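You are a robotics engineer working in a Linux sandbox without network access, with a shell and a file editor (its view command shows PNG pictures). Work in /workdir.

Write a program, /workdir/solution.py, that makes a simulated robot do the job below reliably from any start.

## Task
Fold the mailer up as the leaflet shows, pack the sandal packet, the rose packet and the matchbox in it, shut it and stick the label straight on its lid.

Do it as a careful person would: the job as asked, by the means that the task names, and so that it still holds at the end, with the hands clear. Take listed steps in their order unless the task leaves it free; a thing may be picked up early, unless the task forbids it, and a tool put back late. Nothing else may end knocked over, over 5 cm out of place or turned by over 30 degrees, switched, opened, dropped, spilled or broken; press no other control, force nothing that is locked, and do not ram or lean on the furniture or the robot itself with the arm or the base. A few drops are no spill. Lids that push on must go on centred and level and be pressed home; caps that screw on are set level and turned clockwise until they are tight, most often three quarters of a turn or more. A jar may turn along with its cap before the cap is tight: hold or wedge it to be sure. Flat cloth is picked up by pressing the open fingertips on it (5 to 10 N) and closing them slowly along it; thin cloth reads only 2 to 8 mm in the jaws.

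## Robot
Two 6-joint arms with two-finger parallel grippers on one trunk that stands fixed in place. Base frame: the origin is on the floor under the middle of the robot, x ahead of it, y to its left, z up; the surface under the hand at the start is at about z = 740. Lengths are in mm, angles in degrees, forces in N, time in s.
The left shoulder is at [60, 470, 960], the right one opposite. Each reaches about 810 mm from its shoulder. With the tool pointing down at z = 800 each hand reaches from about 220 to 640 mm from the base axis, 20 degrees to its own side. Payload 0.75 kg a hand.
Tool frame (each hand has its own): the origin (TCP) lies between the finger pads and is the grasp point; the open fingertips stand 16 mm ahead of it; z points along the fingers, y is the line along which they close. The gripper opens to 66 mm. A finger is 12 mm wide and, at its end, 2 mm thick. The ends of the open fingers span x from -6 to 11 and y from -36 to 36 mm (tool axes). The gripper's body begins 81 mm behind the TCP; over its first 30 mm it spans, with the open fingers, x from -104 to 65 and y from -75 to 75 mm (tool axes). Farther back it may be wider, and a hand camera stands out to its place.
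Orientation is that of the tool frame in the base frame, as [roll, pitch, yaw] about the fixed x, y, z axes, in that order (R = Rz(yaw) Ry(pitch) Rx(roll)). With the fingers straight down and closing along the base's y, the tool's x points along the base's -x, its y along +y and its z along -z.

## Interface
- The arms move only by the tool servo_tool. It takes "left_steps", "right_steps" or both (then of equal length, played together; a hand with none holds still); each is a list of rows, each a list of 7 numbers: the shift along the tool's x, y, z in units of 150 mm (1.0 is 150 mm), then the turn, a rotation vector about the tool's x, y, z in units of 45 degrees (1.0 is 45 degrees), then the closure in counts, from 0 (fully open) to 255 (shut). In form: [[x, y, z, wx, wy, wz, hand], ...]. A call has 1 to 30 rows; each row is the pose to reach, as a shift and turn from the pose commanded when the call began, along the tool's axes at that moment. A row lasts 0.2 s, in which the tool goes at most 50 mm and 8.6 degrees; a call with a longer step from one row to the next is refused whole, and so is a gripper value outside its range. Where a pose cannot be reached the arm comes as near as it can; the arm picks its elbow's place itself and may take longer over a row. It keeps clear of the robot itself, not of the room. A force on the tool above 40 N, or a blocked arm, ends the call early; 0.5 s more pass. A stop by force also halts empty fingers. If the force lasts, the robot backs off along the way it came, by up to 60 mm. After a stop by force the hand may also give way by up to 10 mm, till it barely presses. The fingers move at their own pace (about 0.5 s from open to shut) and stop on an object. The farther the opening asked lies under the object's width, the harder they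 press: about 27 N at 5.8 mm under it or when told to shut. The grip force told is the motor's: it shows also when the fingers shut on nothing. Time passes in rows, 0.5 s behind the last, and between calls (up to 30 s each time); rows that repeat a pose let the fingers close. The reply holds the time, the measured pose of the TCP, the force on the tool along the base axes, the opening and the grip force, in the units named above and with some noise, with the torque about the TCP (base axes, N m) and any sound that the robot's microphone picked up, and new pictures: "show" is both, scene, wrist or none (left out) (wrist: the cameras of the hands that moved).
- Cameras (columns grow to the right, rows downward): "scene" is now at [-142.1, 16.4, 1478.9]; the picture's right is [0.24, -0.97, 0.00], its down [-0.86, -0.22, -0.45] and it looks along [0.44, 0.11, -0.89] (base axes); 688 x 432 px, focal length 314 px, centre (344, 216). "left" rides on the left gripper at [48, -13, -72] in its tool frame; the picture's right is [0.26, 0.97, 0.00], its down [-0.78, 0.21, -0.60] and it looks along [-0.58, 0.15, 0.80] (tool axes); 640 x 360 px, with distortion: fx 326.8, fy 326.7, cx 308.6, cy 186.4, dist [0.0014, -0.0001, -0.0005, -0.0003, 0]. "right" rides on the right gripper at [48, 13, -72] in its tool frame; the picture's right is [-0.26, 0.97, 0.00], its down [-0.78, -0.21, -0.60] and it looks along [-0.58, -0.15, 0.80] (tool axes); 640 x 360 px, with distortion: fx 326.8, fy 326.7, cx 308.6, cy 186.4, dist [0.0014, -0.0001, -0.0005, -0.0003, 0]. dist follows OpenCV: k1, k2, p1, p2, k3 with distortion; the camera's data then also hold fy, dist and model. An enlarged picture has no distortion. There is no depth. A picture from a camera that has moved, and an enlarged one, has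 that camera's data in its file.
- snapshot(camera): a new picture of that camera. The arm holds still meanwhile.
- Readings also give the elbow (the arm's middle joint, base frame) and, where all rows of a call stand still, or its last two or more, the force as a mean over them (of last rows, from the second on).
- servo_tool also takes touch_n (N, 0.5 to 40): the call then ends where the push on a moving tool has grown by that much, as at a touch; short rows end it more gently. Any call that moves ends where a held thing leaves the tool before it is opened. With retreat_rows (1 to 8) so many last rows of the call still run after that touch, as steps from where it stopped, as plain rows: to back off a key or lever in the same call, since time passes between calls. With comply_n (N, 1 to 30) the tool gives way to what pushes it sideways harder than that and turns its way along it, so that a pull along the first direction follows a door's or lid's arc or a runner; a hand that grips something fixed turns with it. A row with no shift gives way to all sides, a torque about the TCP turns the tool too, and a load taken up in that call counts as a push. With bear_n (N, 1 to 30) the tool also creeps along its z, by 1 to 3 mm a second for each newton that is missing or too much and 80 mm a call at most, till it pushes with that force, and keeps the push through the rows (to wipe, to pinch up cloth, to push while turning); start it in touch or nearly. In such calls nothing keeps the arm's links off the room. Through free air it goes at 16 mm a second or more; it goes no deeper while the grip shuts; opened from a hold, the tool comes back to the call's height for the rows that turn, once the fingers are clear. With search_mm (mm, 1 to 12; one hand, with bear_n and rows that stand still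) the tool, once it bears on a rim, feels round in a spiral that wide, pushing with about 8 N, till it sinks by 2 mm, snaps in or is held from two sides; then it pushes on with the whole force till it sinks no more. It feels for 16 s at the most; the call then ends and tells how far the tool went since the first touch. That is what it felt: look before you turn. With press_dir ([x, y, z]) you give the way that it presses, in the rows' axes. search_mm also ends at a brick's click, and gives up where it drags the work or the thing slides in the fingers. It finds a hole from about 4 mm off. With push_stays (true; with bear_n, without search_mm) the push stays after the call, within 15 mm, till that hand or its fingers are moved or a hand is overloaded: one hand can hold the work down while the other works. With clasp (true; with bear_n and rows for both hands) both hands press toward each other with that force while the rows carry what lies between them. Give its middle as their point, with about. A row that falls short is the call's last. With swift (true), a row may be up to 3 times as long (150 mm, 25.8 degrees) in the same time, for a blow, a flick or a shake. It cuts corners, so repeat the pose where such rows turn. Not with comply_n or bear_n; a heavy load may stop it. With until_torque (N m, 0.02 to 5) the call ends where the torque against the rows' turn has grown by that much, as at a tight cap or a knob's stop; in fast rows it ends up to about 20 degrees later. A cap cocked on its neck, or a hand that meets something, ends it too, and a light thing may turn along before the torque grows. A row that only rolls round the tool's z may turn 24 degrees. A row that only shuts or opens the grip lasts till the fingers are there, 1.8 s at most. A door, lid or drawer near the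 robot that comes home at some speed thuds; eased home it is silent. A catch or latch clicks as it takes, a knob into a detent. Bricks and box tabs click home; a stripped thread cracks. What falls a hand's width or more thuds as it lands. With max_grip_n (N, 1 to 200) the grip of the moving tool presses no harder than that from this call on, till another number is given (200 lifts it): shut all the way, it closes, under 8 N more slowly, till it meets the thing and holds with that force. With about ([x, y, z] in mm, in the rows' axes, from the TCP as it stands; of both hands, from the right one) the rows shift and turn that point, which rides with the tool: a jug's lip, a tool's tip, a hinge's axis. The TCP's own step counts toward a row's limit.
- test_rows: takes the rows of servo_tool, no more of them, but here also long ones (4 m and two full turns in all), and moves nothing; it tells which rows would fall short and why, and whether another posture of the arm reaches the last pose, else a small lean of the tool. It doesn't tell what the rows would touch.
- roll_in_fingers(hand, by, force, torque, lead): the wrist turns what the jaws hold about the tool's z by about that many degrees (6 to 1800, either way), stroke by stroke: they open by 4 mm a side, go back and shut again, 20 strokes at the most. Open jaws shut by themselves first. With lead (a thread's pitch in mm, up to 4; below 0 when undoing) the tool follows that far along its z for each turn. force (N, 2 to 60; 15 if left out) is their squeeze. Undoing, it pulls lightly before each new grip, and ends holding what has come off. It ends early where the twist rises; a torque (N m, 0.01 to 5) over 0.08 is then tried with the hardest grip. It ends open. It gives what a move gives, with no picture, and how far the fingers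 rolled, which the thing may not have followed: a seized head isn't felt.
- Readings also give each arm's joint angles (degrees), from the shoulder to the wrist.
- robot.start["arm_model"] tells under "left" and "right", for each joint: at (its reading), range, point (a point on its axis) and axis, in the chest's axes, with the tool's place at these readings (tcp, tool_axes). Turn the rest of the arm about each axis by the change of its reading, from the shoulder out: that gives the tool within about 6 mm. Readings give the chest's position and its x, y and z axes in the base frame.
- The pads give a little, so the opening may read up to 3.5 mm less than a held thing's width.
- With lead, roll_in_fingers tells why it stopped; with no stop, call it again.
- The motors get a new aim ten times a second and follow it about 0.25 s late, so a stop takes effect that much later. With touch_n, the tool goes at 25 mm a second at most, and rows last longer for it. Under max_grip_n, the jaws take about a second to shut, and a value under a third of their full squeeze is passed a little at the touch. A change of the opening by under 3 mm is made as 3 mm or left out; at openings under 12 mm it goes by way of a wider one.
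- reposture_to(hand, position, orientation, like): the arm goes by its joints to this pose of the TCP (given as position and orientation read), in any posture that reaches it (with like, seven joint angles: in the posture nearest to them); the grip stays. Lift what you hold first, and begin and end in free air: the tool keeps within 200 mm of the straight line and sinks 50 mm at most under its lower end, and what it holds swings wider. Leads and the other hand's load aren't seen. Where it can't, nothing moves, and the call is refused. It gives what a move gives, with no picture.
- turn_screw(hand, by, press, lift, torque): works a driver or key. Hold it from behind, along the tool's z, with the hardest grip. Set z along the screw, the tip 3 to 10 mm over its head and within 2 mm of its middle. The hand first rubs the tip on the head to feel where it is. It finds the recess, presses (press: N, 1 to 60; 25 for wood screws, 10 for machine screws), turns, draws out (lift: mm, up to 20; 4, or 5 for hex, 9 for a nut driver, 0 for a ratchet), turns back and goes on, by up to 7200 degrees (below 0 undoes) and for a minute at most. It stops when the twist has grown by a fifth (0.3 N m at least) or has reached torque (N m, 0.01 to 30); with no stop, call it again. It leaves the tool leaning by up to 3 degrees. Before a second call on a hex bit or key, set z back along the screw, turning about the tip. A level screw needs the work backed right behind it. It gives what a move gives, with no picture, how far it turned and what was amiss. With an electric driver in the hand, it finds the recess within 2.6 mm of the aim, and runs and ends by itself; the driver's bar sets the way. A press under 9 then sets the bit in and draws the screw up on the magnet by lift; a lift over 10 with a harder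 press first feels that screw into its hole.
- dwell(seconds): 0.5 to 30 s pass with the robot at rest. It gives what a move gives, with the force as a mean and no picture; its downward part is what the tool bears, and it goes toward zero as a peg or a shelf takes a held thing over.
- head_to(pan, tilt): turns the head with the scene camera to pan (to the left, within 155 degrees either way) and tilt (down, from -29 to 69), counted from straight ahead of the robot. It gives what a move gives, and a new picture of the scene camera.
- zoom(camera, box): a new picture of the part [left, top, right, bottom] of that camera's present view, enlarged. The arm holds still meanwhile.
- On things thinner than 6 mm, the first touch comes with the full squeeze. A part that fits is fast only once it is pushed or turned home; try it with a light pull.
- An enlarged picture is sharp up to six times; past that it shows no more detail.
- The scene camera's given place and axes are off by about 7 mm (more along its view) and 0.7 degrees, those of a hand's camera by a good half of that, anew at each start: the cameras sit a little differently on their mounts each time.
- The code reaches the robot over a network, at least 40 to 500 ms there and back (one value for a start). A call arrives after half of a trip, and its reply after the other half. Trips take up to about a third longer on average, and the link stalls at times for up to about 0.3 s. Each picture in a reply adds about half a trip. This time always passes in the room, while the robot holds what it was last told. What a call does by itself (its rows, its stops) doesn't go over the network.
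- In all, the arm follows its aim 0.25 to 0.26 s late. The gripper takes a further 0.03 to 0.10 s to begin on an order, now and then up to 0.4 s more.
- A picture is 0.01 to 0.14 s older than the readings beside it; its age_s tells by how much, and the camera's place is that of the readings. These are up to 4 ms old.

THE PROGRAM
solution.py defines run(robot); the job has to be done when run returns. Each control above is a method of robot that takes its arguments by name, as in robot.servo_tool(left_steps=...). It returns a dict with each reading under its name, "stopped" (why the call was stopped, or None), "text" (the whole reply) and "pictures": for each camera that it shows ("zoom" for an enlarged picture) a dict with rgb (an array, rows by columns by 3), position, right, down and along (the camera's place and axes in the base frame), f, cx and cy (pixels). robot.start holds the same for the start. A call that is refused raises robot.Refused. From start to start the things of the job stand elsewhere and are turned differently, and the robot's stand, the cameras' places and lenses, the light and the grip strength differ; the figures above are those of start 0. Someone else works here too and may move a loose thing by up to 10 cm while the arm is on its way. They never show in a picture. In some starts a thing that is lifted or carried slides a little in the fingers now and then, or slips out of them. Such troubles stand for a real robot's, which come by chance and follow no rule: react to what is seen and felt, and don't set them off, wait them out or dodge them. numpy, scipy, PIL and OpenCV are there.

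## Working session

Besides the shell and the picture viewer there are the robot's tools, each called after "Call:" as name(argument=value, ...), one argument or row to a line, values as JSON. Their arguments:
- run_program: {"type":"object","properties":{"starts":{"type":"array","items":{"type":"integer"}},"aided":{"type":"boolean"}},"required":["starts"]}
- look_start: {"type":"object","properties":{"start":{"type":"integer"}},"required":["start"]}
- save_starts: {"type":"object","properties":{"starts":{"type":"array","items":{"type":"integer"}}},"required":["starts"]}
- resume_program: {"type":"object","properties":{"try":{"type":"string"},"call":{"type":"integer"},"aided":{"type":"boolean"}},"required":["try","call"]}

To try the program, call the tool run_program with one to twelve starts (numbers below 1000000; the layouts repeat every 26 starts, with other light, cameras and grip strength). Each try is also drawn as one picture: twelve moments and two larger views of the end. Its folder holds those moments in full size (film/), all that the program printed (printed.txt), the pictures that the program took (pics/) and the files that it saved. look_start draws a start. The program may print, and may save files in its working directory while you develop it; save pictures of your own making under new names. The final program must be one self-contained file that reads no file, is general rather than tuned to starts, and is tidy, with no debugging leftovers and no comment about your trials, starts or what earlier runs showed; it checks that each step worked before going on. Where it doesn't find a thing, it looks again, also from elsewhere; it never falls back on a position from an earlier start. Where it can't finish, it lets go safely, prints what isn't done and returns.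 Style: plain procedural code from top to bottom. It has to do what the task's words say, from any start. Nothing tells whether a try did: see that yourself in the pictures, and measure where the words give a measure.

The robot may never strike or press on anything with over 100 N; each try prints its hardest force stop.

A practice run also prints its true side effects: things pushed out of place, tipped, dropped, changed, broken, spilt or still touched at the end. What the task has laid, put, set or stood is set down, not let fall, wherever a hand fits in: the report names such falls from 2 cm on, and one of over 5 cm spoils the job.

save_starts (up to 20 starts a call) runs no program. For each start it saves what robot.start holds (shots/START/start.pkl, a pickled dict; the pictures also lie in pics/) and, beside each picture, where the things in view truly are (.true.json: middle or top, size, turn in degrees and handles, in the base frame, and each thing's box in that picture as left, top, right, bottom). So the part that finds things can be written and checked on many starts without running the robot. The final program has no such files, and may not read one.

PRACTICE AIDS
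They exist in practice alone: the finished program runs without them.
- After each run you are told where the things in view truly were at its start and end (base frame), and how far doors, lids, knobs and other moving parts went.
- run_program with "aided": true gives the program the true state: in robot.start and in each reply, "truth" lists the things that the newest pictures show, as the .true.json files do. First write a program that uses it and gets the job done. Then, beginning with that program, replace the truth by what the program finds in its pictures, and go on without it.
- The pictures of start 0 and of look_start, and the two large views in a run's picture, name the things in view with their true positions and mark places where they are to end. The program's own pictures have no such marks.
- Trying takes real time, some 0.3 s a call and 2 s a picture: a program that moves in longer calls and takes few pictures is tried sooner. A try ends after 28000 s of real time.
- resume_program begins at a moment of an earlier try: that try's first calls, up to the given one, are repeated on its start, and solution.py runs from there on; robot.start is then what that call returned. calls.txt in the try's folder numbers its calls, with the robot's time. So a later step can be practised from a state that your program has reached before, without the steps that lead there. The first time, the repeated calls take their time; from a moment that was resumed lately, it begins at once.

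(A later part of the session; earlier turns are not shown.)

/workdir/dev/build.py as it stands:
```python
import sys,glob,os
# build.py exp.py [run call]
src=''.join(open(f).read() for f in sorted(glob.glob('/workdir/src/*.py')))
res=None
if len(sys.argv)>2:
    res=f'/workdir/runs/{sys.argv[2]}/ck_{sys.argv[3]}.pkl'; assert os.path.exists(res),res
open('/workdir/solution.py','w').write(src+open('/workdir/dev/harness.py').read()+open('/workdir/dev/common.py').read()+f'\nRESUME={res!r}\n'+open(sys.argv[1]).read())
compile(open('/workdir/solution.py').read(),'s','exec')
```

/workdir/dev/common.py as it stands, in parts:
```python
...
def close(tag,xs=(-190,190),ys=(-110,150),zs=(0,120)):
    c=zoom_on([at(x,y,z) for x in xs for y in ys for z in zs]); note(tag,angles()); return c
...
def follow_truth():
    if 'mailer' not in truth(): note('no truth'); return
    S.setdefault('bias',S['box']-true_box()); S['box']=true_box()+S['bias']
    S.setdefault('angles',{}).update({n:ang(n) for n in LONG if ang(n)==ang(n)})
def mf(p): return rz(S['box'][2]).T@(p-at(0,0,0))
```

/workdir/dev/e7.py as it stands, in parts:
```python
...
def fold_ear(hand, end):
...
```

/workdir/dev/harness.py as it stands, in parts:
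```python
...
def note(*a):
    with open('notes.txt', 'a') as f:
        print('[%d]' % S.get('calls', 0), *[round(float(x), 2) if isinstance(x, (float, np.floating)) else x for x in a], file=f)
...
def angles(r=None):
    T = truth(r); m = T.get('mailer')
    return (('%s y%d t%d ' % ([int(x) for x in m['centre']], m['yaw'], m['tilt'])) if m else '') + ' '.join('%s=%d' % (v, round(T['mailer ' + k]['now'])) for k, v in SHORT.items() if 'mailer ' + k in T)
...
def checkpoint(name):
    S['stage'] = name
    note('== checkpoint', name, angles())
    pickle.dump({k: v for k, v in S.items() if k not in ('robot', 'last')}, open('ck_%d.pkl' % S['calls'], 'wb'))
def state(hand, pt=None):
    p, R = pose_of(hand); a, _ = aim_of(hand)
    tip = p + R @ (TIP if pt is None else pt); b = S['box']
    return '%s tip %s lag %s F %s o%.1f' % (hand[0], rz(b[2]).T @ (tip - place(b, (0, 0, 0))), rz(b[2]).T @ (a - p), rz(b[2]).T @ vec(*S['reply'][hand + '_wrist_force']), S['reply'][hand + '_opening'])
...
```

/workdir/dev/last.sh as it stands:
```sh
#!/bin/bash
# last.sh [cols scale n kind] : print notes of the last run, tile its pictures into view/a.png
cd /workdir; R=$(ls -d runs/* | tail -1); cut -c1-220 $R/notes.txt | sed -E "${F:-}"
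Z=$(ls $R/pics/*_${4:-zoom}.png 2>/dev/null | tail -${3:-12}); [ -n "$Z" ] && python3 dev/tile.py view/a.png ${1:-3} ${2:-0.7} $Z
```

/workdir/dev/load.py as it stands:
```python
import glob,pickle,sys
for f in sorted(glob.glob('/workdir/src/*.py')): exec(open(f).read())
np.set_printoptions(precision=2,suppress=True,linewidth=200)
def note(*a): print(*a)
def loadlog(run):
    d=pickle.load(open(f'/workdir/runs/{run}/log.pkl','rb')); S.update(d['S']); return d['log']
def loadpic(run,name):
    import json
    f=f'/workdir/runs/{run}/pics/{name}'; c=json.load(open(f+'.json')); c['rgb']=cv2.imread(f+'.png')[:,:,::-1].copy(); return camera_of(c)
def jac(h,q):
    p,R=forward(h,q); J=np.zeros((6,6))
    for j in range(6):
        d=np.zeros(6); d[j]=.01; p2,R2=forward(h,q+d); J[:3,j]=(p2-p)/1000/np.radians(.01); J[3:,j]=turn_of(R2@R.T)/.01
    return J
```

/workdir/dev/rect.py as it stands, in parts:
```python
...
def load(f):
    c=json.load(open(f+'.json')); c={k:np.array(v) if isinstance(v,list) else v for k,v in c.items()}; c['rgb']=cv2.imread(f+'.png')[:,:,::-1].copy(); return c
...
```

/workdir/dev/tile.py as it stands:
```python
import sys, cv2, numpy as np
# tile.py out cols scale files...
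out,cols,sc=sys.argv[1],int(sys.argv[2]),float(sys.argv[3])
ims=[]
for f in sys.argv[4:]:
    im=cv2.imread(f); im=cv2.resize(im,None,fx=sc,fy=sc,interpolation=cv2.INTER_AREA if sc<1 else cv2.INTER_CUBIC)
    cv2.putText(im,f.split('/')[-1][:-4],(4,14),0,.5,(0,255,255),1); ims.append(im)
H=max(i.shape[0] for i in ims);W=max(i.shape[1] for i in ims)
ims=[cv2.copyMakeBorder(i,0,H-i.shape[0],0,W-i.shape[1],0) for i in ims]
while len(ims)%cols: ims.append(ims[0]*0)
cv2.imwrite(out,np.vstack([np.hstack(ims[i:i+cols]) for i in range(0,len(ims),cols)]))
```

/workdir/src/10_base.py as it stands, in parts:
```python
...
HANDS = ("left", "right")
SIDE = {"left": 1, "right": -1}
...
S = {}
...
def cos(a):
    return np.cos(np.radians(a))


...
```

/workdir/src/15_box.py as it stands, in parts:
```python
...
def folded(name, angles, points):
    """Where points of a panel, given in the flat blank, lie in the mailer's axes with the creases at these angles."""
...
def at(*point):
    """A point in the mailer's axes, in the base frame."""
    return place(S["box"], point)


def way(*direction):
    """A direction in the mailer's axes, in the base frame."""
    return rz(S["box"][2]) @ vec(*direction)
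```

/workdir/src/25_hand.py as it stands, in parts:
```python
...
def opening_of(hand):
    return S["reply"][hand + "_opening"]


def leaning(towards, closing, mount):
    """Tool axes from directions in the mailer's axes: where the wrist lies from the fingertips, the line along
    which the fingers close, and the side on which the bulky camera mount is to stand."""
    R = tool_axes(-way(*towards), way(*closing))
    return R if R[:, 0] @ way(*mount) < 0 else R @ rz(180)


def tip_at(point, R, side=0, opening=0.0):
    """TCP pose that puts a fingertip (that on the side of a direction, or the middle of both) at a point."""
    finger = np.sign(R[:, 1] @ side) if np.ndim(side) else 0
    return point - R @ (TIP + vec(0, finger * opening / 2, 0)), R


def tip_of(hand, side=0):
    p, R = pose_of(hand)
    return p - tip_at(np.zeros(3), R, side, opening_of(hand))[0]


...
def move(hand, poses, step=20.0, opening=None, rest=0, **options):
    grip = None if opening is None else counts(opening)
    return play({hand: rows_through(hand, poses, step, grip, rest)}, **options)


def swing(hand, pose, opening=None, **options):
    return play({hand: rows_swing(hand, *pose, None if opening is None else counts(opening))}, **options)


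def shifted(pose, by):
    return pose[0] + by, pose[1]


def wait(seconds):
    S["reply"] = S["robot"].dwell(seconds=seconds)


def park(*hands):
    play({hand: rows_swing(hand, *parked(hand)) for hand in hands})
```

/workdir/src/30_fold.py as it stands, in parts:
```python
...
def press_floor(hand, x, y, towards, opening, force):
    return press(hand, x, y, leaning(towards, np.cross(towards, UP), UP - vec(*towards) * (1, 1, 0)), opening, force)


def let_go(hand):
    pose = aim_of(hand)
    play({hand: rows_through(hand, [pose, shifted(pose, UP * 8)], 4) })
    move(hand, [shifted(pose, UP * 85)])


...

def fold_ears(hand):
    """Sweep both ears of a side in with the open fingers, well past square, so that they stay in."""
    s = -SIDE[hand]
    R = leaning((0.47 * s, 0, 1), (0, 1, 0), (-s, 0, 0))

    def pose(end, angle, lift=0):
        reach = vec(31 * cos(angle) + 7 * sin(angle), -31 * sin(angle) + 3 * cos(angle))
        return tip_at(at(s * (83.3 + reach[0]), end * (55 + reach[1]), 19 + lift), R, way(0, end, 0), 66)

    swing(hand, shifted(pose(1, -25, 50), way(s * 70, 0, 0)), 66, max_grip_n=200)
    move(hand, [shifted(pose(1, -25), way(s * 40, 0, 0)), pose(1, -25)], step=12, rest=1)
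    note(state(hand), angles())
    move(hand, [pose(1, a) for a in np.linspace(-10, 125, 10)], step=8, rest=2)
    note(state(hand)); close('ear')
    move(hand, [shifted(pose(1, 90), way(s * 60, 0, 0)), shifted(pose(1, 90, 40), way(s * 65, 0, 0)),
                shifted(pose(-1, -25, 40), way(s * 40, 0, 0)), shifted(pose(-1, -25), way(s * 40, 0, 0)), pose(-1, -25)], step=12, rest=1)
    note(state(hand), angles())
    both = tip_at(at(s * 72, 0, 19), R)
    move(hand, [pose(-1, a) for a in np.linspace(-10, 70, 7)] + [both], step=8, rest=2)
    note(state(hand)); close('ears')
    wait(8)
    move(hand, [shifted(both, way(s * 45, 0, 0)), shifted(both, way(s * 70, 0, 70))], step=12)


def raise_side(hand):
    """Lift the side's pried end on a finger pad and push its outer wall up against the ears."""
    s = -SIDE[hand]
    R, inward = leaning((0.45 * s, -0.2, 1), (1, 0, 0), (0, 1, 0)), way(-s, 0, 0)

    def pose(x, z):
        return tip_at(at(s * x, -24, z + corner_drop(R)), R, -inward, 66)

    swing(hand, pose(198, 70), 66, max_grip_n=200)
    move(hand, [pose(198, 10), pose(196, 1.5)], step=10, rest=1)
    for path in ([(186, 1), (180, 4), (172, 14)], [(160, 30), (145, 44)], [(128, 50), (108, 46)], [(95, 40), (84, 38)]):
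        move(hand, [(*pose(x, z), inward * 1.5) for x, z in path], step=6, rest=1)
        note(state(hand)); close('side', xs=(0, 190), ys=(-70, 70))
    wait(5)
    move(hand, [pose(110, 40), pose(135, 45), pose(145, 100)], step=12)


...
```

Call:
resume_program(
  try="035_start13",
  call=164,
  aided=true,
)

```text
start 13: the program ran to its end; ended at 502 s after 20 calls; force stops 0; side effects: none; picture: runs/036_start13/film.png
truly, at the start (base frame, mm): mailer middle [345.0, -61.0, 741.0], turned -97.0 degrees; sandal packet middle [479.0, -261.0, 751.0], turned 126.0 degrees; mailer inside top [349.0, -62.0, 742.0], turned -97.0 degrees; rose packet middle [578.0, -277.0, 751.0], turned -85.0 degrees; matchbox middle [311.0, -288.0, 748.0], turned -100.0 degrees; label middle [575.0, 231.0, 815.0], turned -82.0 degrees; mailer right inner wall middle [326.0, -222.0, 741.0], turned to 0.0 degrees (shut 90.0, open 0.0); mailer right wall top middle [329.0, -197.0, 741.0], turned to -0.0 degrees (shut 90.0, open 0.0); mailer right outer wall middle [332.0, -170.0, 741.0], turned to -0.0 degrees (shut 90.0, open 0.0); mailer right back ear middle [405.0, -174.0, 741.0], turned to 0.0 degrees (shut 90.0, open 0.0); green pot middle [330.0, -360.0, 762.0], turned -90.0 degrees; mailer right front ear middle [260.0, -157.0, 741.0], turned to -0.0 degrees (shut 90.0, open 0.0); mailer right lid wing middle [483.0, -173.0, 741.0], turned to 0.0 degrees (shut 90.0, open 0.0); mailer back wall middle [419.0, -70.0, 741.0], turned to -0.0 degrees (shut 90.0, open 0.0); mailer front wall middle [271.0, -52.0, 741.0], turned to 0.0 degrees (shut 90.0, open 0.0); mailer left front ear middle [284.0, 52.0, 741.0], turned to -0.0 degrees (shut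 90.0, open 0.0)
truly, at the end (base frame, mm): mailer middle [349.0, -25.0, 741.0], turned -94.0 degrees; sandal packet middle [479.0, -261.0, 751.0], turned 126.0 degrees; mailer inside top [353.0, -26.0, 742.0], turned -94.0 degrees; rose packet middle [578.0, -277.0, 751.0], turned -85.0 degrees; matchbox middle [311.0, -288.0, 748.0], turned -100.0 degrees; label middle [575.0, 231.0, 815.0], turned -82.0 degrees; purple pot middle [330.0, -436.0, 762.0], turned -90.0 degrees; green pot middle [330.0, -360.0, 762.0], turned -90.0 degrees; red pot middle [330.0, -512.0, 762.0], turned -90.0 degrees; yellow pot middle [330.0, -588.0, 762.0], turned -90.0 degrees; short divider middle [515.0, -431.0, 761.0], turned 0.0 degrees; short divider middle [515.0, -395.0, 761.0], turned 0.0 degrees; long divider middle [515.0, -359.0, 761.0], turned 0.0 degrees; mailer right lid wing middle [399.0, -124.0, 841.0], turned to -1.4 degrees (shut 90.0, open 0.0); mailer right wall top middle [344.0, -109.0, 789.0], turned to 88.6 degrees (shut 90.0, open 0.0); gift box middle [515.0, -590.0, 777.0], turned -90.0 degrees
truly, parts that move: mailer right inner wall turns from 90 (shut) to 0 (open) degrees: 0 at the start, 0 to 106.8 on the way, 90.6 at the end; mailer right wall top turns from 90 (shut) to 0 (open) degrees: -0 at the start, -0 to 88.6 on the way, 88.6 at the end; mailer right outer wall turns from 90 (shut) to 0 (open) degrees: -0 at the start, -0 to 90.4 on the way, 89.4 at the end; mailer right back ear turns from 90 (shut) to 0 (open) degrees: 0 at the start, 0 to 90.4 on the way, 89.4 at the end; mailer right front ear turns from 90 (shut) to 0 (open) degrees: -0 at the start, -0 to 89.9 on the way, 89.4 at the end; mailer right lid wing turns from 90 (shut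) to 0 (open) degrees: 0 at the start, -1.4 to 0 on the way, -1.4 at the end; mailer back wall turns from 90 (shut) to 0 (open) degrees: -0 at the start, -0 to 87.6 on the way, 87.6 at the end; mailer front wall turns from 90 (shut) to 0 (open) degrees: 0 at the start, 0 to 87.8 on the way, 87.8 at the end
```

```bash
cd /workdir && bash dev/last.sh 2 1 4 zoom; grep -o "click.*" runs/036*/notes.txt
```

```text
[168] right gone [349, -25, 741] y-94 t0 F=86 B=84 eLF=67 eLB=71 oL=1 tL=0 iL=0 lid=-1 tuck=0 wL=0
[172] both gone [349, -26, 741] y-94 t0 tR=84 wR=-1
[174] later [349, -26, 741] y-94 t0 tR=84 wR=-1
[174] == checkpoint free [349, -26, 741] y-94 t0 tR=84 wR=-1
[177] 4 r tip [83.  -1.4 50. ] lag [-0.5  1.5  0. ] F [ 0.4 -0.6  9.7] o0.0 [349, -26, 741] y-94 t0 F=84 B=83 eRF=90 eRB=90 oR=90 tR=86 iR=94 lid=-1 tuck=0 wR=-1 []
[178] 10 r tip [83.1 -1.2 49.9] lag [-0.6  1.3  0.1] F [ 3.1 -2.6 14.9] o0.0 [349, -26, 741] y-94 t0 F=84 B=84 eRF=90 eRB=90 oR=90 tR=87 iR=92 lid=-1 tuck=0 wR=-1 []
[179]   sound heard click
[179] 16 r tip [83.6 -1.2 50.2] lag [-1.1  1.2 -0.2] F [ 4.8 -1.2 22.2] o0.0 [349, -26, 741] y-94 t0 F=88 B=88 eRF=89 eRB=89 oR=89 tR=88 iR=91 lid=-1 tuck=0 wR=-1 ['heard: click']
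[180] 22 r tip [83.9 -1.1 50.3] lag [-1.4  1.1 -0.3] F [ 0.4  0.4 28.7] o0.0 [349, -26, 741] y-94 t0 F=88 B=88 eRF=89 eRB=89 oR=89 tR=88 iR=91 lid=-1 tuck=0 wR=-1 []
[184] end [349, -25, 741] y-94 t0 tR=89 wR=-1
click
click']
```

View /workdir/view/a.png

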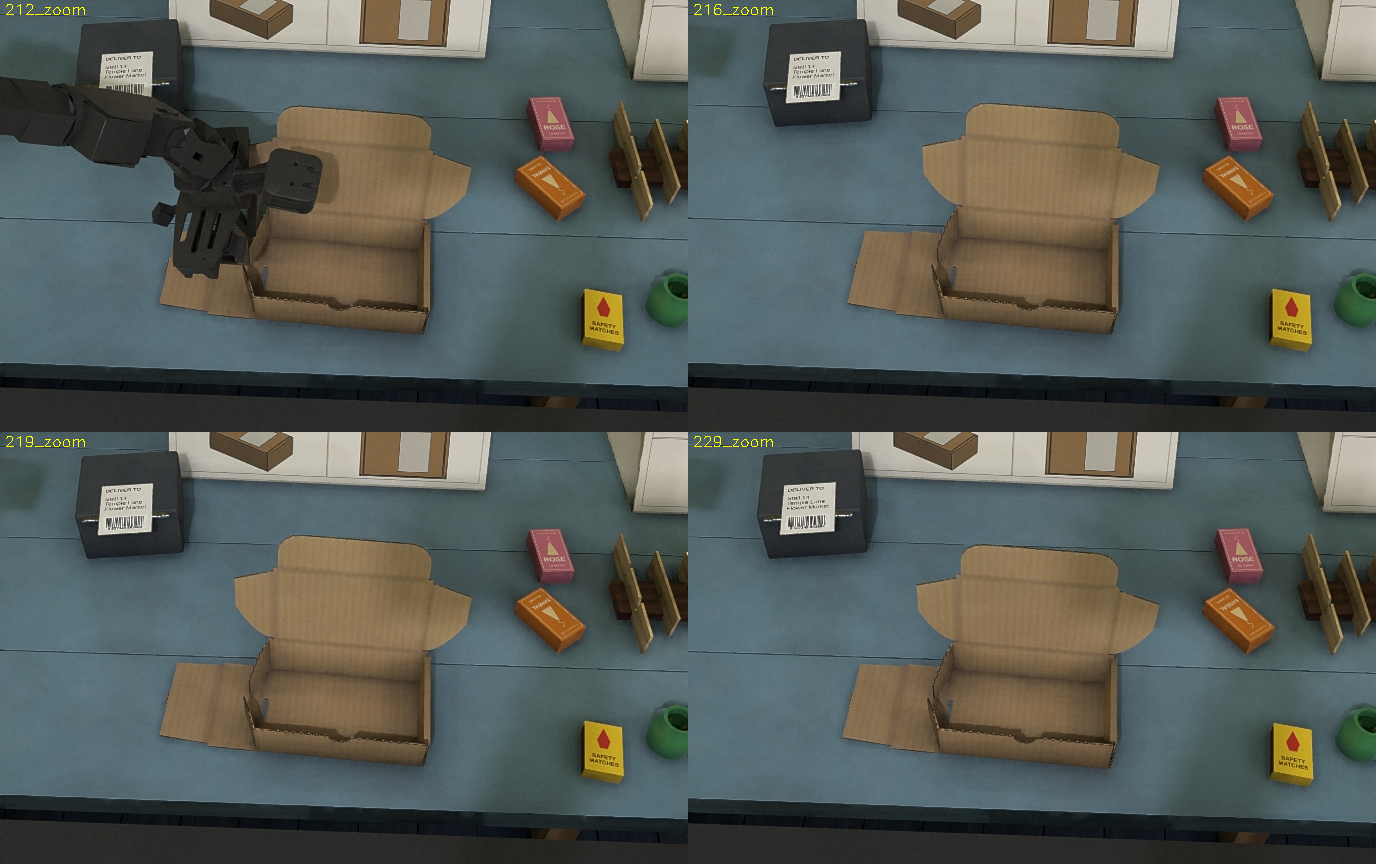

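```bash
cd /workdir
cat dev/e8.py dev/e12.py; cut -c1-200 runs/033_start13/notes.txt | head -30; grep -h "l tip" runs/030_start13/notes.txt runs/028_start13/notes.txt runs/031_start13/notes.txt | cut -c1-170 | head -20
```

```text
def experiment():
    S['angles'].update(front=16)
    drag('left',vec(350,-15,-90)); park('left'); close('dragged'); follow_truth(); note(S['box']); checkpoint('placed')
    pry('left',(-35,-99),(0,-1,0),48,(1,0,0),20); follow_truth()
    pry('left',(-35,-99),(0,-1,0),48,(1,0,0),28,start=8,force=9,hold=3); follow_truth(); note(S['box']); checkpoint('front pried')
    swing('left',shifted(aim_of('left'),way(-60,0,40)))
    press_floor('right', 45, 22, (0.7, 0, 1), 36, 14)
    raise_front_wall(); let_go('right'); follow_truth(); checkpoint('grasped')
    crease_back_wall(); close('down', zs=(0, 200)); follow_truth(); checkpoint('rolled')
    S['angles'].update(front=80,back=75); S['watch']=['lid','tuck','left wing','right wing']
    press_floor('right', 45, -5, (0.7, -0.1, 1), 24, 14)
    crease_front_wall(); let_go('right'); park('right'); follow_truth(); checkpoint('walls')
    press_floor('left', -50, 0, (-0.7, -0.05, 1), 30, 14)
    fold_ears('right'); checkpoint('ears')
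    pry('right',(185,-22),(1,0,0),47,(0,-1,0),28,force=8,hold=3); checkpoint('side pried')
    raise_side('right'); checkpoint('side up')
    roll_side('right'); park('right'); close('end', zs=(0, 200)); 
def experiment():
    S['angles'].update(front=76,back=64); S['watch']=['lid','tuck','left wing','right wing']
    press_floor('right', 40, -5, (0.55, -0.1, 1), 24, 14)
    fold_ears('left'); checkpoint('ears')
    pry('left',(-185,-22),(-1,0,0),47,(0,-1,0),28,force=8,hold=3); checkpoint('side pried')
    raise_side('left'); park('left'); let_go('right'); park('right'); close('up', zs=(0, 200)); follow_truth(); checkpoint('side up')
    hold_back_wall(); S['angles'].update(back=88); close('held', zs=(0, 200)); follow_truth(); checkpoint('held')
    roll_side('left'); close('pinched', zs=(0, 200)); checkpoint('pinched')
    move('right',[back_wall_grasp(88)],opening=20,rest=2); move('right',[back_wall_grasp(88,95)]); close('free', zs=(0, 200))
    push_front_wall('right'); close('pushed', zs=(0, 200)); checkpoint('pushed')
    move('left',[(*aim_of('left'),-UP*6)],rest=3,show='both'); note(state('left'), angles())
    move('left',[aim_of('left')],opening=30,rest=3,show='both'); note(state('left'), angles())
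    move('left',[shifted(aim_of('left'),UP*90)]); park('left'); close('end', zs=(0, 200))
[92] l tip [-108.8   38.5   20.4] lag [ 0.4 -0.7 -1.4] F [-7.  -8.2  2.5] o65.9 [349, -26, 741] y-96 t0 F=78 B=59 eRF=-1 eLB=5 eRB=0 oL=0 oR=1 tL=0 iL=0 wL=-2
[93] l tip [-68.2  -8.   20.9] lag [-3.   2.9 -1.9] F [-7.  -6.9  2. ] o65.9
[94] ear [353, -28, 741] y-99 t0 F=70 B=67 eLF=-1 eRF=-1 eLB=115 eRB=0 oL=0 oR=1 tL=0 tR=1
[95] l tip [-106.9  -39.1   20.8] lag [-1.5  1.4 -1.8] F [-5.6 -6.4  3.1] o65.9 [353, -28, 741] y-99 t0 F=69 B=67 eLF=-1 eRF=-1 eRB=0 oL=0 oR=1 tL=0 tR=1 iL=0
[96] l tip [-73.9   0.4  19.5] lag [ 2.  -0.4 -0.5] F [-7.  -6.7  2.9] o65.9
[97] ears [353, -28, 741] y-99 t0 F=74 B=67 eLF=139 eRF=-1 eLB=111 eRB=0 oL=0 oR=1 tL=0 iL=0
[99] == checkpoint ears [353, -28, 741] y-99 t0 F=71 B=67 eLF=82 eRF=-1 eLB=65 eRB=0 oR=1 tL=0 tR=1 iL=0
[104] pry 50.5 50.6 48.5 6.6 [353, -28, 741] y-99 t0 F=71 B=67 eLF=111 eRF=-1 eRB=0 oL=0 oR=1 tL=10 tR=1 iL=22
[108] == checkpoint side pried [353, -28, 741] y-99 t0 F=69 B=67 eLF=82 eRF=-1 eRB=0 oL=0 oR=1 tL=1 tR=1 iL=8
[111] l tip [-140.2  -27.2   30.5] lag [-1.5  0.6 -2.4] F [-0.6 -0.7 -7.1] o65.9
[112] side [353, -28, 741] y-99 t0 F=69 B=67 eLF=82 eRF=-1 eRB=0 oL=8 oR=1 tL=7 tR=1 iL=16
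[113] l tip [-113.2  -27.1   60.1] lag [-1.5  0.6 -2. ] F [-2.1  0.  -6.3] o65.9
[114] side [353, -28, 741] y-99 t0 F=69 B=67 eLF=82 eRF=-1 eRB=0 oL=29 oR=1 tL=12 tR=1 iL=22
[115] l tip [-76.2 -27.5  62.2] lag [-1.5  0.9 -2.1] F [-7.2 -5.5  1.7] o65.9
[116] side [353, -28, 741] y-99 t0 F=69 B=62 eLF=82 eRF=-1 eLB=77 eRB=0 oL=67 oR=1 tL=2 iL=10
[117] l tip [-53.4 -27.   54.1] lag [-0.3  0.4 -2. ] F [-6.6 -3.5  3.4] o65.9
[118] side [353, -28, 741] y-99 t0 F=69 B=62 eLF=100 eRF=-1 eLB=97 eRB=0 oL=94 oR=1 tL=1 iL=10
[125] up [353, -28, 741] y-99 t0 tR=1 iR=1 wR=0
[125] == checkpoint side up [353, -28, 741] y-99 t0 tR=1 iR=1 wR=0
[127] r tip [65.3 62.9 30.3] lag [ 0.7  2.  -0.9] F [ 4.5 -6.   4.6] o40.0 [353, -28, 741] y-99 t0 F=69 B=62 eRF=-1 eRB=0 oR=1 tR=1 iR=1 lid=0 tuck=0 wR=0
[128] r tip [65.1 63.8 29.8] lag [ 0.9  1.1 -0.4] F [ 3.5 -6.1  4. ] o1.0 [351, -27, 741] y-99 t0 F=69 B=64 eRF=-1 eRB=0 oR=1 tR=1 iR=1 lid=0 tuck=0 wR=0
[129] r tip [66.4 51.4 32.4] lag [-0.3  0.7  0.2] F [-6.2  5.7 -4.3] o1.0 [351, -28, 741] y-99 t0 F=69 B=88 eRF=-1 eRB=0 oR=1 tR=1 iR=1 lid=0 tuck=0 wR=0
[130] held [351, -28, 741] y-99 t0 F=69 B=88 eRF=-1 eRB=0 oR=1 tR=1 iR=1 lid=0 tuck=0 wR=0
[130] == checkpoint held [351, -28, 741] y-99 t0 F=69 B=88 eRF=-1 eRB=0 oR=1 tR=1 iR=1 lid=0 tuck=0 wR=0
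[133] l tip [-77.6  -5.2  74.6] lag [-0.2  2.2  0.4] F [-10.4  -7.2   1.8] o43.8 [351, -29, 741] y-99 t0 B=88 eLF=93 eLB=90 eRB=0 oL=90 oR=1 tL=27 iL=27 wL=7 wR=0
[134] l tip [-68.5  -4.2  56.9] lag [-1.4  1.2 -1.1] F [-6.2 -4.9  3.6] o43.8 [351, -29, 741] y-99 t0 B=88 eLF=98 eLB=90 eRB=0 oL=90 oR=1 tL=55 iL=29 wL=7 wR=0
[135] l tip [-70.2  -3.4  36. ] lag [ 0.7  0.4 -0.5] F [2.2 0.4 6.1] o37.8 [351, -29, 741] y-99 t0 B=88 eLF=93 eLB=90 eRB=0 oL=90 oR=1 tL=38 iL=84 wL=7 wR=0
[136] l tip [-70.3  -2.3  28.3] lag [-2.3 -0.6 -5. ] F [4.  1.5 8.1] o31.4 [351, -28, 741] y-100 t0 B=88 eLF=90 eLB=90 eRB=0 oL=90 oR=1 tL=30 iL=103 wL=7 wR=0
[137] l tip [-73.3  -1.2  25.7] lag [ -4.5  -1.6 -11. ] F [ 2.2 -1.7 17.4] o23.4 [351, -29, 741] y-100 t0 B=88 eLF=90 eLB=90 eRB=0 oL=90 oR=1 tL=30 iL=114 wL=7 wR=0
[138]   !! stopped in row 7 (left hand): the held thing left the tool; the commanded pose is now the measured one
[143] l tip [-93.9   7.5  45.9] lag [1.3 1.4 1.3] F [-1.9 -2.7  7.6] o65.8 [349, -25, 741] y-95 t0 F=80 B=65 eLF=69 eLB=73 oL=0 tL=0 iL=0 lid=0 tuck=0 wL=0
[144] l tip [-93.1   5.9  42.8] lag [ 0.5  0.2 -0.8] F [3.8 4.3 8.7] o46.4 [349, -25, 741] y-95 t0 F=82 B=78 eLF=70 eLB=74 oL=0 tL=0 iL=0 lid=-1 tuck=0 wL=0
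[145] l tip [-96.6   4.2  36.2] lag [ 3.9 -1.   0.5] F [6.1 7.1 3.1] o28.2 [349, -25, 742] y-95 t1 F=89 B=91 eLF=68 eLB=70 oL=1 tL=0 iL=0 lid=0 tuck=0 wL=0
[146] l tip [-96.6   4.2  35.8] lag [ 3.9 -1.   0.9] F [ 1.9  3.3 13.2] o27.7 [348, -25, 743] y-95 t1 F=89 B=91 eLF=68 eLB=69 oL=1 tL=0 iL=0 lid=0 tuck=0 wL=-1
[129] l tip [-113.3   41.2   19.2] lag [ 4.8 -3.4 -0.2] F [-9.7 -9.3  3.2] o65.9 [349, -25, 741] y-96 t0 F=73 eRF=75 eLB=0 eRB=74 oL=0 oR=43 tL=0 tR=0 iL=0 wL=-4
[130] l tip [-71.4  -4.4  20.7] lag [ 0.1 -0.7 -1.7] F [-7.  -7.8  2.7] o65.9
[132] l tip [-107.8  -38.3   21.3] lag [-0.6  0.5 -2.3] F [-5.6 -5.5  2.5] o65.9 [349, -25, 741] y-96 t0 F=73 B=65 eLF=0 eRF=75 eRB=73 oL=0 oR=43 tL=0 tR=0 iL=0
[133] l tip [-73.6   2.   19.3] lag [ 1.6 -2.  -0.3] F [-7.8 -7.   2.8] o65.9
[142] l tip [-92.9   7.4  58.8] lag [-0.7  0.2 -2.2] F [-7.2 -6.3  2.6] o57.0 [349, -25, 741] y-96 t0 F=76 B=64 eLF=75 eLB=74 oL=0 tL=0 iL=0 lid=0 tuck=0 wL=0
[143] l tip [-93.4   5.6  45.8] lag [-0.2  1.9  0.8] F [-0.2  0.4  7.1] o56.6 [348, -25, 741] y-95 t0 F=78 B=64 eLF=73 eLB=74 oL=0 tL=0 iL=0 lid=0 tuck=0 wL=0
[144] l tip [-95.2   4.5  42.1] lag [ 1.6  0.3 -0.1] F [7.7 7.3 0.4] o40.6 [348, -25, 741] y-95 t0 F=80 B=75 eLF=73 eLB=71 oL=0 tL=0 iL=0 lid=0 tuck=0 wL=0
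[145] l tip [-94.4   2.5  38.6] lag [ 0.7 -0.  -2.5] F [-7.1 -5.7  9.6] o27.8 [348, -26, 741] y-95 t0 F=79 B=83 eLF=72 eLB=71 oL=0 tL=0 iL=0 lid=0 tuck=0 wL=0
[146] l tip [-95.8   2.8  37.7] lag [ 2.2 -0.3 -1.6] F [-2.  -1.  17.1] o28.0 [348, -26, 742] y-95 t1 F=80 B=84 eLF=71 eLB=69 oL=1 tL=0 iL=0 lid=0 tuck=0 wL=-1
[143] l tip [-93.4   6.7  46.1] lag [0.8 2.3 1.1] F [-3.7 -3.   7.4] o65.8 [348, -25, 741] y-95 t0 F=79 B=65 eLF=70 eLB=73 oL=0 tL=0 iL=0 lid=0 tuck=0 wL=0
[144] l tip [-89.1   5.6  43.4] lag [ 1.8  0.4 -1.4] F [-0.3  0.9 15.4] o44.5 [348, -26, 741] y-95 t0 F=80 B=79 eLF=76 eLB=78 oL=0 tL=0 iL=0 lid=-1 tuck=0 wL=0
[145] l tip [-85.4   4.9  37.9] lag [ 3.3 -1.7 -1.2] F [2.  3.8 8.8] o26.9 [348, -26, 741] y-95 t0 F=79 B=91 eLF=75 eLB=85 oL=0 tL=0 iL=0 lid=-3 tuck=0 wL=1
[146] l tip [-84.9   5.   37.7] lag [ 2.9 -1.7 -0.9] F [-0.2  0.9 16.6] o26.6 [348, -26, 741] y-95 t0 F=79 B=91 eLF=75 eLB=86 oL=0 tL=0 iL=0 lid=-3 tuck=0 wL=1
```

```bash
cd /workdir && python3 - <<'E'
import re
s=open('src/30_fold.py').read()
a=s.index('def fold_ears(hand):'); b=s.index('def raise_side(hand):')
s=s[:a]+'''def fold_ear(hand, wall):
    """Sweep an ear in with the closed fingers, far past square, so that it springs back to about square."""
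    s, end, name = -SIDE[hand], (1 if wall == "back" else -1), f"{hand} {wall} ear"
    R = leaning((0.47 * s, 0.0 if wall == "back" else 0.2, 1), (1, 0, 0), (0, -1, 0))

    def pose(angle, reach=32, push=0):
        spot, behind = folded(name, {wall: 78, name: angle}, [(s * (83.3 + reach), end * 66, z) for z in (0, -1)])
        return (*tip_at(at(*(spot + (behind - spot) * (4 + 7 * abs(cos(angle))))), R), way(*(spot - behind)) * push)

    start = tip_at(at(s * 123, end * (88 if wall == "back" else 78), 18), R)
    swing(hand, shifted(start, way(s * 55, 0, 50)), 0, max_grip_n=200)
    move(hand, [shifted(start, way(s * 35, 0, 0)), start], step=12)
    move(hand, [pose(a, 40 - a / 15, a / 75) for a in np.linspace(0, 148, 12)], step=8, rest=2)
    note(state(hand)); close('ear')
    wait(8)
    move(hand, [pose(110), pose(70), shifted(pose(70), way(s * 35, 0, 15)), shifted(pose(70), way(s * 60, 0, 60))], step=12)


'''+s[b:]
open('src/30_fold.py','w').write(s)
E
cat > dev/e16.py <<'E'
def experiment():
    S['angles'].update(front=76,back=70); S['watch']=['lid','tuck','left wing','right wing']
    press_floor('right', 40, -5, (0.6, -0.1, 1), 24, 14)
    fold_ear('left','back'); fold_ear('left','front'); park('left'); close('ears'); let_go('right'); park('right'); close('ears'); follow_truth(); checkpoint('left ears')
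    press_floor('left', -40, -5, (-0.6, -0.1, 1), 24, 14)
    fold_ear('right','back'); fold_ear('right','front'); close('ears'); checkpoint('ears')
E
python3 dev/build.py dev/e16.py 024_start13 87 && python3 dev/dry.py | tail -15
```

```text
fold_ear:775<experiment:5 left left wing -8.5 bar
fold_ear:776<experiment:5 left joint5 -3.0 [-39.  40.  91. -32.  39. 174.]
fold_ear:776<experiment:5 left left wing -4.8 cam
fold_ear:776<experiment:5 left feeder -21.0 bar
fold_ear:779<experiment:5 left left wing -0.0 cam
fold_ear:779<experiment:5 left joint5 -3.9 [-40.  33. 100. -33.  38. 175.]
fold_ear:779<experiment:5 left feeder -12.2 bar
fold_ear:774<experiment:7 right joint5 -4.8 [  26.   24.  109.   34.   41. -176.]
fold_ear:775<experiment:7 right joint5 -9.5 [ 28.  32. 107.  39.  35. 181.]
fold_ear:775<experiment:7 right right wing -8.5 bar
fold_ear:776<experiment:7 right joint5 -4.4 [  35.   31.  110.   40.   32. -175.]
fold_ear:776<experiment:7 right right wing -4.8 cam
fold_ear:779<experiment:7 right right wing -0.0 cam
fold_ear:779<experiment:7 right joint5 -3.8 [  36.   24.  117.   41.   31. -175.]
dry run done
```

```bash
cd /workdir && python3 - <<'E'
s=open('src/30_fold.py').read()
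a=s.index('def fold_ear(hand, wall):'); b=s.index('def raise_side(hand):')
s=s[:a]+'''def fold_ear(hand, wall):
    """Sweep an ear in with the closed fingers, far past square, so that it springs back to about square."""
    s, end, name = -SIDE[hand], (1 if wall == "back" else -1), f"{hand} {wall} ear"

    def axes(angle):
        return leaning((0.47 * s, -0.3 * np.clip(angle / 70, 0, 1) * end, 1), (0, 1, 0), (-s, 0, 0))

    def pose(angle, reach=32, push=0):
        spot, behind = folded(name, {wall: 78, name: angle}, [(s * (83.3 + reach), end * 68, z) for z in (0, -1)])
        return (*tip_at(at(*(spot + (behind - spot) * 6)), axes(angle)), way(*(spot - behind)) * push)

    start = tip_at(at(s * 123, end * (86 if wall == "back" else 77), 18), axes(0))
    swing(hand, shifted(start, way(s * 55, 0, 50)), 0, max_grip_n=200)
    move(hand, [shifted(start, way(s * 35, 0, 0)), start], step=12)
    move(hand, [pose(a, 40 - a / 15, a / 75) for a in np.linspace(0, 148, 12)], step=8, rest=2)
    note(state(hand)); close('ear')
    wait(8)
    move(hand, [pose(110), pose(70), shifted(pose(70), way(s * 35, 0, 15)), shifted(pose(70), way(s * 60, 0, 60))], step=12)


'''+s[b:]
open('src/30_fold.py','w').write(s)
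E
python3 dev/build.py dev/e16.py 024_start13 87 && python3 dev/dry.py | tail -15
```

```text
fold_ear:777<experiment:5 left feeder -11.1 cam
fold_ear:777<experiment:5 left lid 2.5 d405
fold_ear:777<experiment:5 left tuck 2.8 d405
fold_ear:777<experiment:5 left left wing 2.6 d405
fold_ear:778<experiment:5 left feeder -13.2 cam
fold_ear:778<experiment:5 hands 6.2 d405 d405
fold_ear:781<experiment:5 left feeder -6.7 cam
fold_ear:777<experiment:5 left feeder2 -7.3 cam
fold_ear:777<experiment:7 right lid 2.5 d405
fold_ear:777<experiment:7 right tuck 2.8 d405
fold_ear:777<experiment:7 right right wing 2.6 d405
fold_ear:778<experiment:7 right joint4 2.7 [ 48.  27. 117.  18.   9. -53.]
fold_ear:778<experiment:7 hands 6.2 d405 d405
fold_ear:781<experiment:7 right joint4 2.8 [ 47.  26. 119.  24.   9. -60.]
dry run done
```

```bash
cd /workdir && python3 - <<'E'
s=open('src/30_fold.py').read()
s=s.replace('''        return leaning((0.47 * s, -0.3 * np.clip(angle / 70, 0, 1) * end, 1), (0, 1, 0), (-s, 0, 0))''','''        late = np.clip(angle / 70, 0, 1)
        return leaning(((0.5 - 0.25 * late) * s, -0.25 * late * end, 1), (0, 1, 0), (-s, 0, 0))''')
open('src/30_fold.py','w').write(s)
E
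cat > dev/e16.py <<'E'
def experiment():
    S['angles'].update(front=76,back=66); S['watch']=['lid','tuck','left wing','right wing']
    press_floor('right', 120, -8, (0.15, -0.05, 1), 60, 12)
    fold_ear('left','back'); fold_ear('left','front'); park('left'); close('ears'); let_go('right'); park('right'); close('ears'); follow_truth(); checkpoint('left ears')
    press_floor('left', -120, -8, (-0.15, -0.05, 1), 60, 12)
    fold_ear('right','back'); fold_ear('right','front'); close('ears'); checkpoint('ears')
E
python3 dev/build.py dev/e16.py 024_start13 87 && python3 dev/dry.py | tail -15
```

```text
fold_ear:778<experiment:5 left feeder -13.2 cam
fold_ear:779<experiment:5 left feeder -14.0 cam
fold_ear:778<experiment:5 left feeder2 -9.4 cam
fold_ear:778<experiment:7 right plate 3.0 bar
dry run done
```

Call:
resume_program(
  try="024_start13",
  call=87,
  aided=true,
)

```text
start 13: the program ran to its end; ended at 366 s after 37 calls; force stops 0; side effects: order left side is still touched; order left roll is still touched; picture: runs/037_start13/film.png
truly, at the start (base frame, mm): mailer middle [345.0, -61.0, 741.0], turned -97.0 degrees; sandal packet middle [479.0, -261.0, 751.0], turned 126.0 degrees; mailer inside top [349.0, -62.0, 742.0], turned -97.0 degrees; rose packet middle [578.0, -277.0, 751.0], turned -85.0 degrees; matchbox middle [311.0, -288.0, 748.0], turned -100.0 degrees; label middle [575.0, 231.0, 815.0], turned -82.0 degrees; mailer right inner wall middle [326.0, -222.0, 741.0], turned to 0.0 degrees (shut 90.0, open 0.0); mailer right wall top middle [329.0, -197.0, 741.0], turned to -0.0 degrees (shut 90.0, open 0.0); mailer right outer wall middle [332.0, -170.0, 741.0], turned to -0.0 degrees (shut 90.0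, open 0.0); mailer right back ear middle [405.0, -174.0, 741.0], turned to 0.0 degrees (shut 90.0, open 0.0); green pot middle [330.0, -360.0, 762.0], turned -90.0 degrees; mailer right front ear middle [260.0, -157.0, 741.0], turned to -0.0 degrees (shut 90.0, open 0.0); mailer right lid wing middle [483.0, -173.0, 741.0], turned to 0.0 degrees (shut 90.0, open 0.0); mailer back wall middle [419.0, -70.0, 741.0], turned to -0.0 degrees (shut 90.0, open 0.0); mailer front wall middle [271.0, -52.0, 741.0], turned to 0.0 degrees (shut 90.0, open 0.0); mailer left front ear middle [284.0, 52.0, 741.0], turned to -0.0 degrees (shut 90.0, open 0.0)
truly, at the end (base frame, mm): mailer middle [367.0, -28.0, 741.0], turned -98.0 degrees; sandal packet middle [521.0, -188.0, 751.0], turned 128.0 degrees; mailer inside top [371.0, -28.0, 742.0], turned -98.0 degrees; rose packet middle [578.0, -277.0, 751.0], turned -85.0 degrees; matchbox middle [311.0, -288.0, 748.0], turned -100.0 degrees; label middle [575.0, 231.0, 815.0], turned -82.0 degrees; mailer left outer wall middle [383.0, 81.0, 741.0], turned to -0.0 degrees (shut 90.0, open 0.0); mailer left wall top middle [387.0, 107.0, 741.0], turned to 0.4 degrees (shut 90.0, open 0.0); mailer left inner wall middle [391.0, 133.0, 741.0], turned to -0.0 degrees (shut 90.0, open 0.0); mailer left front ear middle [341.0, 56.0, 769.0], turned to 102.7 degrees (shut 90.0, open 0.0); mailer left back ear middle [426.0, 62.0, 769.0], turned to 51.4 degrees (shut 90.0, open 0.0); mailer right inner wall middle [344.0, -188.0, 741.0], turned to 0.9 degrees (shut 90.0, open 0.0); mailer right wall top middle [348.0, -162.0, 741.0], turned to 0.0 degrees (shut 90.0, open 0.0); mailer right front ear middle [318.0, -103.0, 769.0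], turned to 94.2 degrees (shut 90.0, open 0.0); mailer right outer wall middle [352.0, -136.0, 741.0], turned to 0.0 degrees (shut 90.0, open 0.0); mailer left lid wing middle [471.0, 53.0, 832.0], turned to 4.0 degrees (shut 90.0, open 0.0)
truly, parts that move: mailer right inner wall turns from 90 (shut) to 0 (open) degrees: 0 at the start, 0 to 1 on the way, 0.9 at the end; mailer right wall top turns from 90 (shut) to 0 (open) degrees: -0 at the start, -0 to 1.3 on the way, 0 at the end; mailer right outer wall turns from 90 (shut) to 0 (open) degrees: -0 at the start, -0 to 1 on the way, 0 at the end; mailer right back ear turns from 90 (shut) to 0 (open) degrees: 0 at the start, 0 to 129.4 on the way, 76 at the end; mailer right front ear turns from 90 (shut) to 0 (open) degrees: -0 at the start, -1.6 to 158.6 on the way, 94.2 at the end; mailer right lid wing turns from 90 (shut) to 0 (open) degrees: 0 at the start, 0 to 4 on the way, 4 at the end; mailer back wall turns from 90 (shut) to 0 (open) degrees: -0 at the start, -0 to 68.7 on the way, 65.1 at the end; mailer front wall turns from 90 (shut) to 0 (open) degrees: 0 at the start, 0 to 78.5 on the way, 70.9 at the end
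```

```bash
cd /workdir && bash dev/last.sh 3 0.7 7 zoom
```

```text
[93] l tip [-62.4  37.3  24.8] lag [ 1.2 -3.9 -2.9] F [-7.8 -8.   1.8] o0.0
[94] ear [362, -31, 741] y-101 t0 B=69 eLF=0 eRF=-2 eLB=52 eRB=1 oL=0 oR=0 tL=0 tR=0 iR=1
[99] l tip [-57.7 -37.9  22.4] lag [-3.6  4.5 -0.5] F [-8.2 -6.8  3.5] o0.0
[100] ear [362, -31, 741] y-101 t0 F=60 eLF=172 eRF=-1 eLB=52 eRB=1 oL=0 oR=0 tL=0 tR=0 iR=1
[104] ears [362, -31, 741] y-101 t0 F=63 B=69 eLF=103 eRF=-1 eRB=1 oR=0 tR=0 iR=1 lid=0 wR=0
[108] ears [362, -30, 741] y-101 t0 tR=0 iR=1 wR=0
[108] == checkpoint left ears [362, -30, 741] y-101 t0 tR=0 iR=1 wR=0
[114] r tip [62.4 37.  24. ] lag [-1.2 -3.7 -2.1] F [ 8.8 -5.   2.5] o0.0
[115] ear [368, -28, 741] y-98 t0 B=65 eLF=103 eLB=52 eRB=127 oL=0 oR=0 tL=0 tR=0 iL=0 wR=4
[120] r tip [ 60.7 -37.4  22.2] lag [ 0.6  4.1 -0.3] F [ 7.5 -4.7  2.8] o0.0
[121] ear [368, -28, 741] y-98 t0 F=71 eLF=103 eRF=158 eLB=51 eRB=76 oL=0 oR=0 tL=0 tR=0 iL=0
[124] ears [367, -28, 741] y-98 t0 eLF=103 eRF=94 eLB=51 oL=0 oR=0 tL=0 tR=0 iL=0 iR=1 wL=4
[124] == checkpoint ears [367, -28, 741] y-98 t0 eLF=103 eRF=94 eLB=51 oL=0 oR=0 tL=0 tR=0 iL=0 iR=1 wL=4
```

View /workdir/view/a.png

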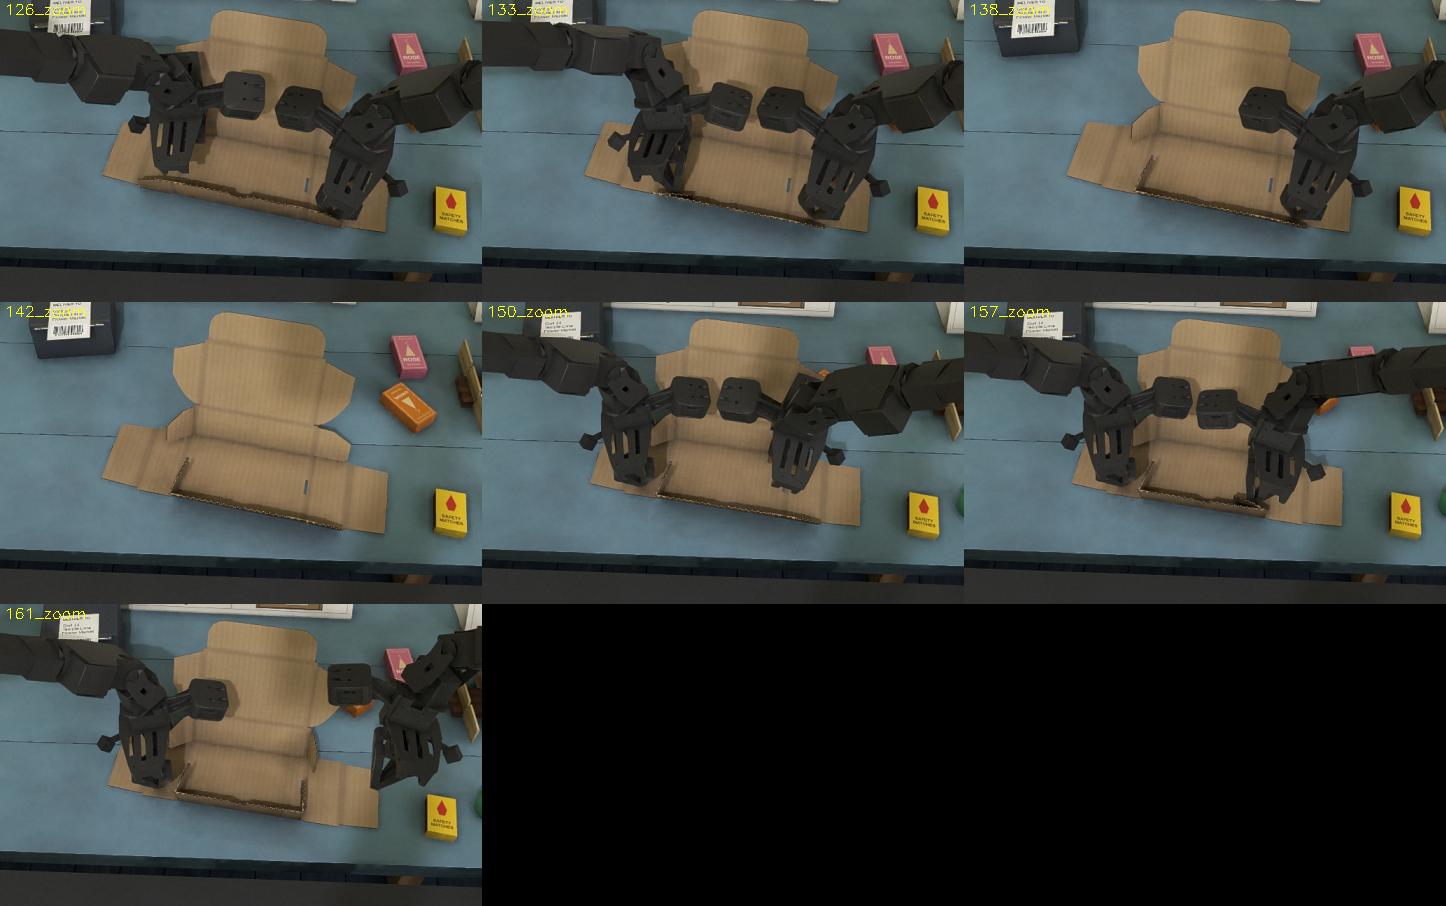

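```bash
cd /workdir; cat > dev/calls.py <<'E'
# calls.py [run] [from] [to]: per call, both tips in the mailer frame and the truth
exec(open('/workdir/dev/load.py').read()); exec(open('/workdir/dev/harness.py').read()); exec(open('/workdir/dev/common.py').read())
import os
run=sorted(os.listdir('/workdir/runs'))[-1] if len(sys.argv)<2 or sys.argv[1]=='-' else [r for r in os.listdir('/workdir/runs') if r.startswith(sys.argv[1])][0]
lo,hi=(int(sys.argv[2]),int(sys.argv[3])) if len(sys.argv)>3 else (0,9999)
np.set_printoptions(precision=0)
prev=''
for l in loadlog(run):
    r=l['reply']
    if not lo<=l['n']<=hi or 'left_position' not in r or l['name']=='zoom': continue
    S['reply']=r; S['box']=l['box']; a=angles(r); w=set(prev.split()); prev=a
    tips=' '.join('%s%s o%d'%(h[0],mf(tip_of(h)).round(),opening_of(h)) for h in HANDS if h+'_steps' in l['args'])
    print(l['n'],tips,'|',' '.join(x for x in a.split() if x not in w or '=' not in x))
E
python3 dev/calls.py - 87 124
```

```text
88 r[121.  -9.  88.] o60 | [349, -27, 741] y-96 t0 F=78 eLF=0 eRF=-1 eRB=0 oL=0 oR=1 tL=0 tR=1 iL=0 iR=1 wR=0
89 r[121.  -9.  12.] o60 | [349, -27, 741] y-96 t0 B=59
90 r[121.  -9.   3.] o60 | [349, -26, 741] y-96 t0 F=76 eRF=-2 oR=0 tR=0
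91 l[-178.   86.   68.] o0 | [349, -26, 741] y-96 t0 eLB=0 iL=0 wL=0
92 l[-121.   83.   19.] o0 | [349, -26, 741] y-96 t0 B=59 oL=0
93 l[-62.  37.  25.] o0 | [362, -31, 741] y-101 t0 B=69 eLF=0 eLB=52 eRB=1 wL=4
95  | [362, -31, 741] y-101 t0
96 l[-159.   26.   84.] o0 | [362, -31, 741] y-101 t0 iL=0
97 l[-177.  -78.   70.] o0 | [362, -31, 741] y-101 t0 F=76 B=69 wR=0
98 l[-123.  -78.   22.] o0 | [362, -31, 741] y-101 t0 eRF=-1 oL=0 tL=0
99 l[-58. -38.  22.] o0 | [362, -31, 741] y-101 t0 F=60 eLF=172 eLB=52
101  | [362, -31, 741] y-101 t0
102 l[-160.  -27.   84.] o0 | [362, -31, 741] y-101 t0 eLF=103 iL=0 wR=0
103 l[-427. -108.  284.] o0 | [362, -31, 741] y-101 t0 F=63 B=69 lid=0
105 r[119.  -9.  11.] o60 | [362, -30, 741] y-101 t0
106 r[120.  -9.  87.] o60 | [362, -30, 741] y-101 t0 tuck=0
107 r[392. -34. 283.] o60 | [362, -30, 741] y-101 t0
109 l[-119.   -8.   88.] o59 | [362, -30, 741] y-101 t0 F=63 B=69 eLF=103 eLB=52 oL=0 tL=0 iL=0 lid=0 tuck=0 wL=4
110 l[-118.   -9.   13.] o59 | [362, -30, 741] y-101 t0
111 l[-119.   -9.    2.] o59 | [361, -30, 741] y-101 t0
112 r[176.  85.  68.] o0 | [361, -30, 741] y-101 t0 eRB=1 tR=0 iR=1 wR=0
113 r[122.  84.  18.] o0 | [361, -30, 741] y-101 t0 oR=0
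114 r[62. 37. 24.] o0 | [368, -28, 741] y-98 t0 B=65 eRB=127 wR=4
116  | [368, -28, 741] y-98 t0 eRB=129
117 r[161.  27.  83.] o0 | [368, -28, 741] y-98 t0 eRB=76 iR=1
118 r[177. -76.  70.] o0 | [368, -28, 741] y-98 t0 F=63 eRF=-1 eLB=51 wL=4
119 r[123. -75.  19.] o0 | [367, -28, 741] y-98 t0 oR=0
120 r[ 61. -37.  22.] o0 | [368, -28, 741] y-98 t0 F=71 eRF=159 eRB=76
122  | [367, -28, 741] y-98 t0 eRF=158
123 r[161. -26.  83.] o0 | [367, -28, 741] y-98 t0 eRF=94 iR=1 wL=4
```

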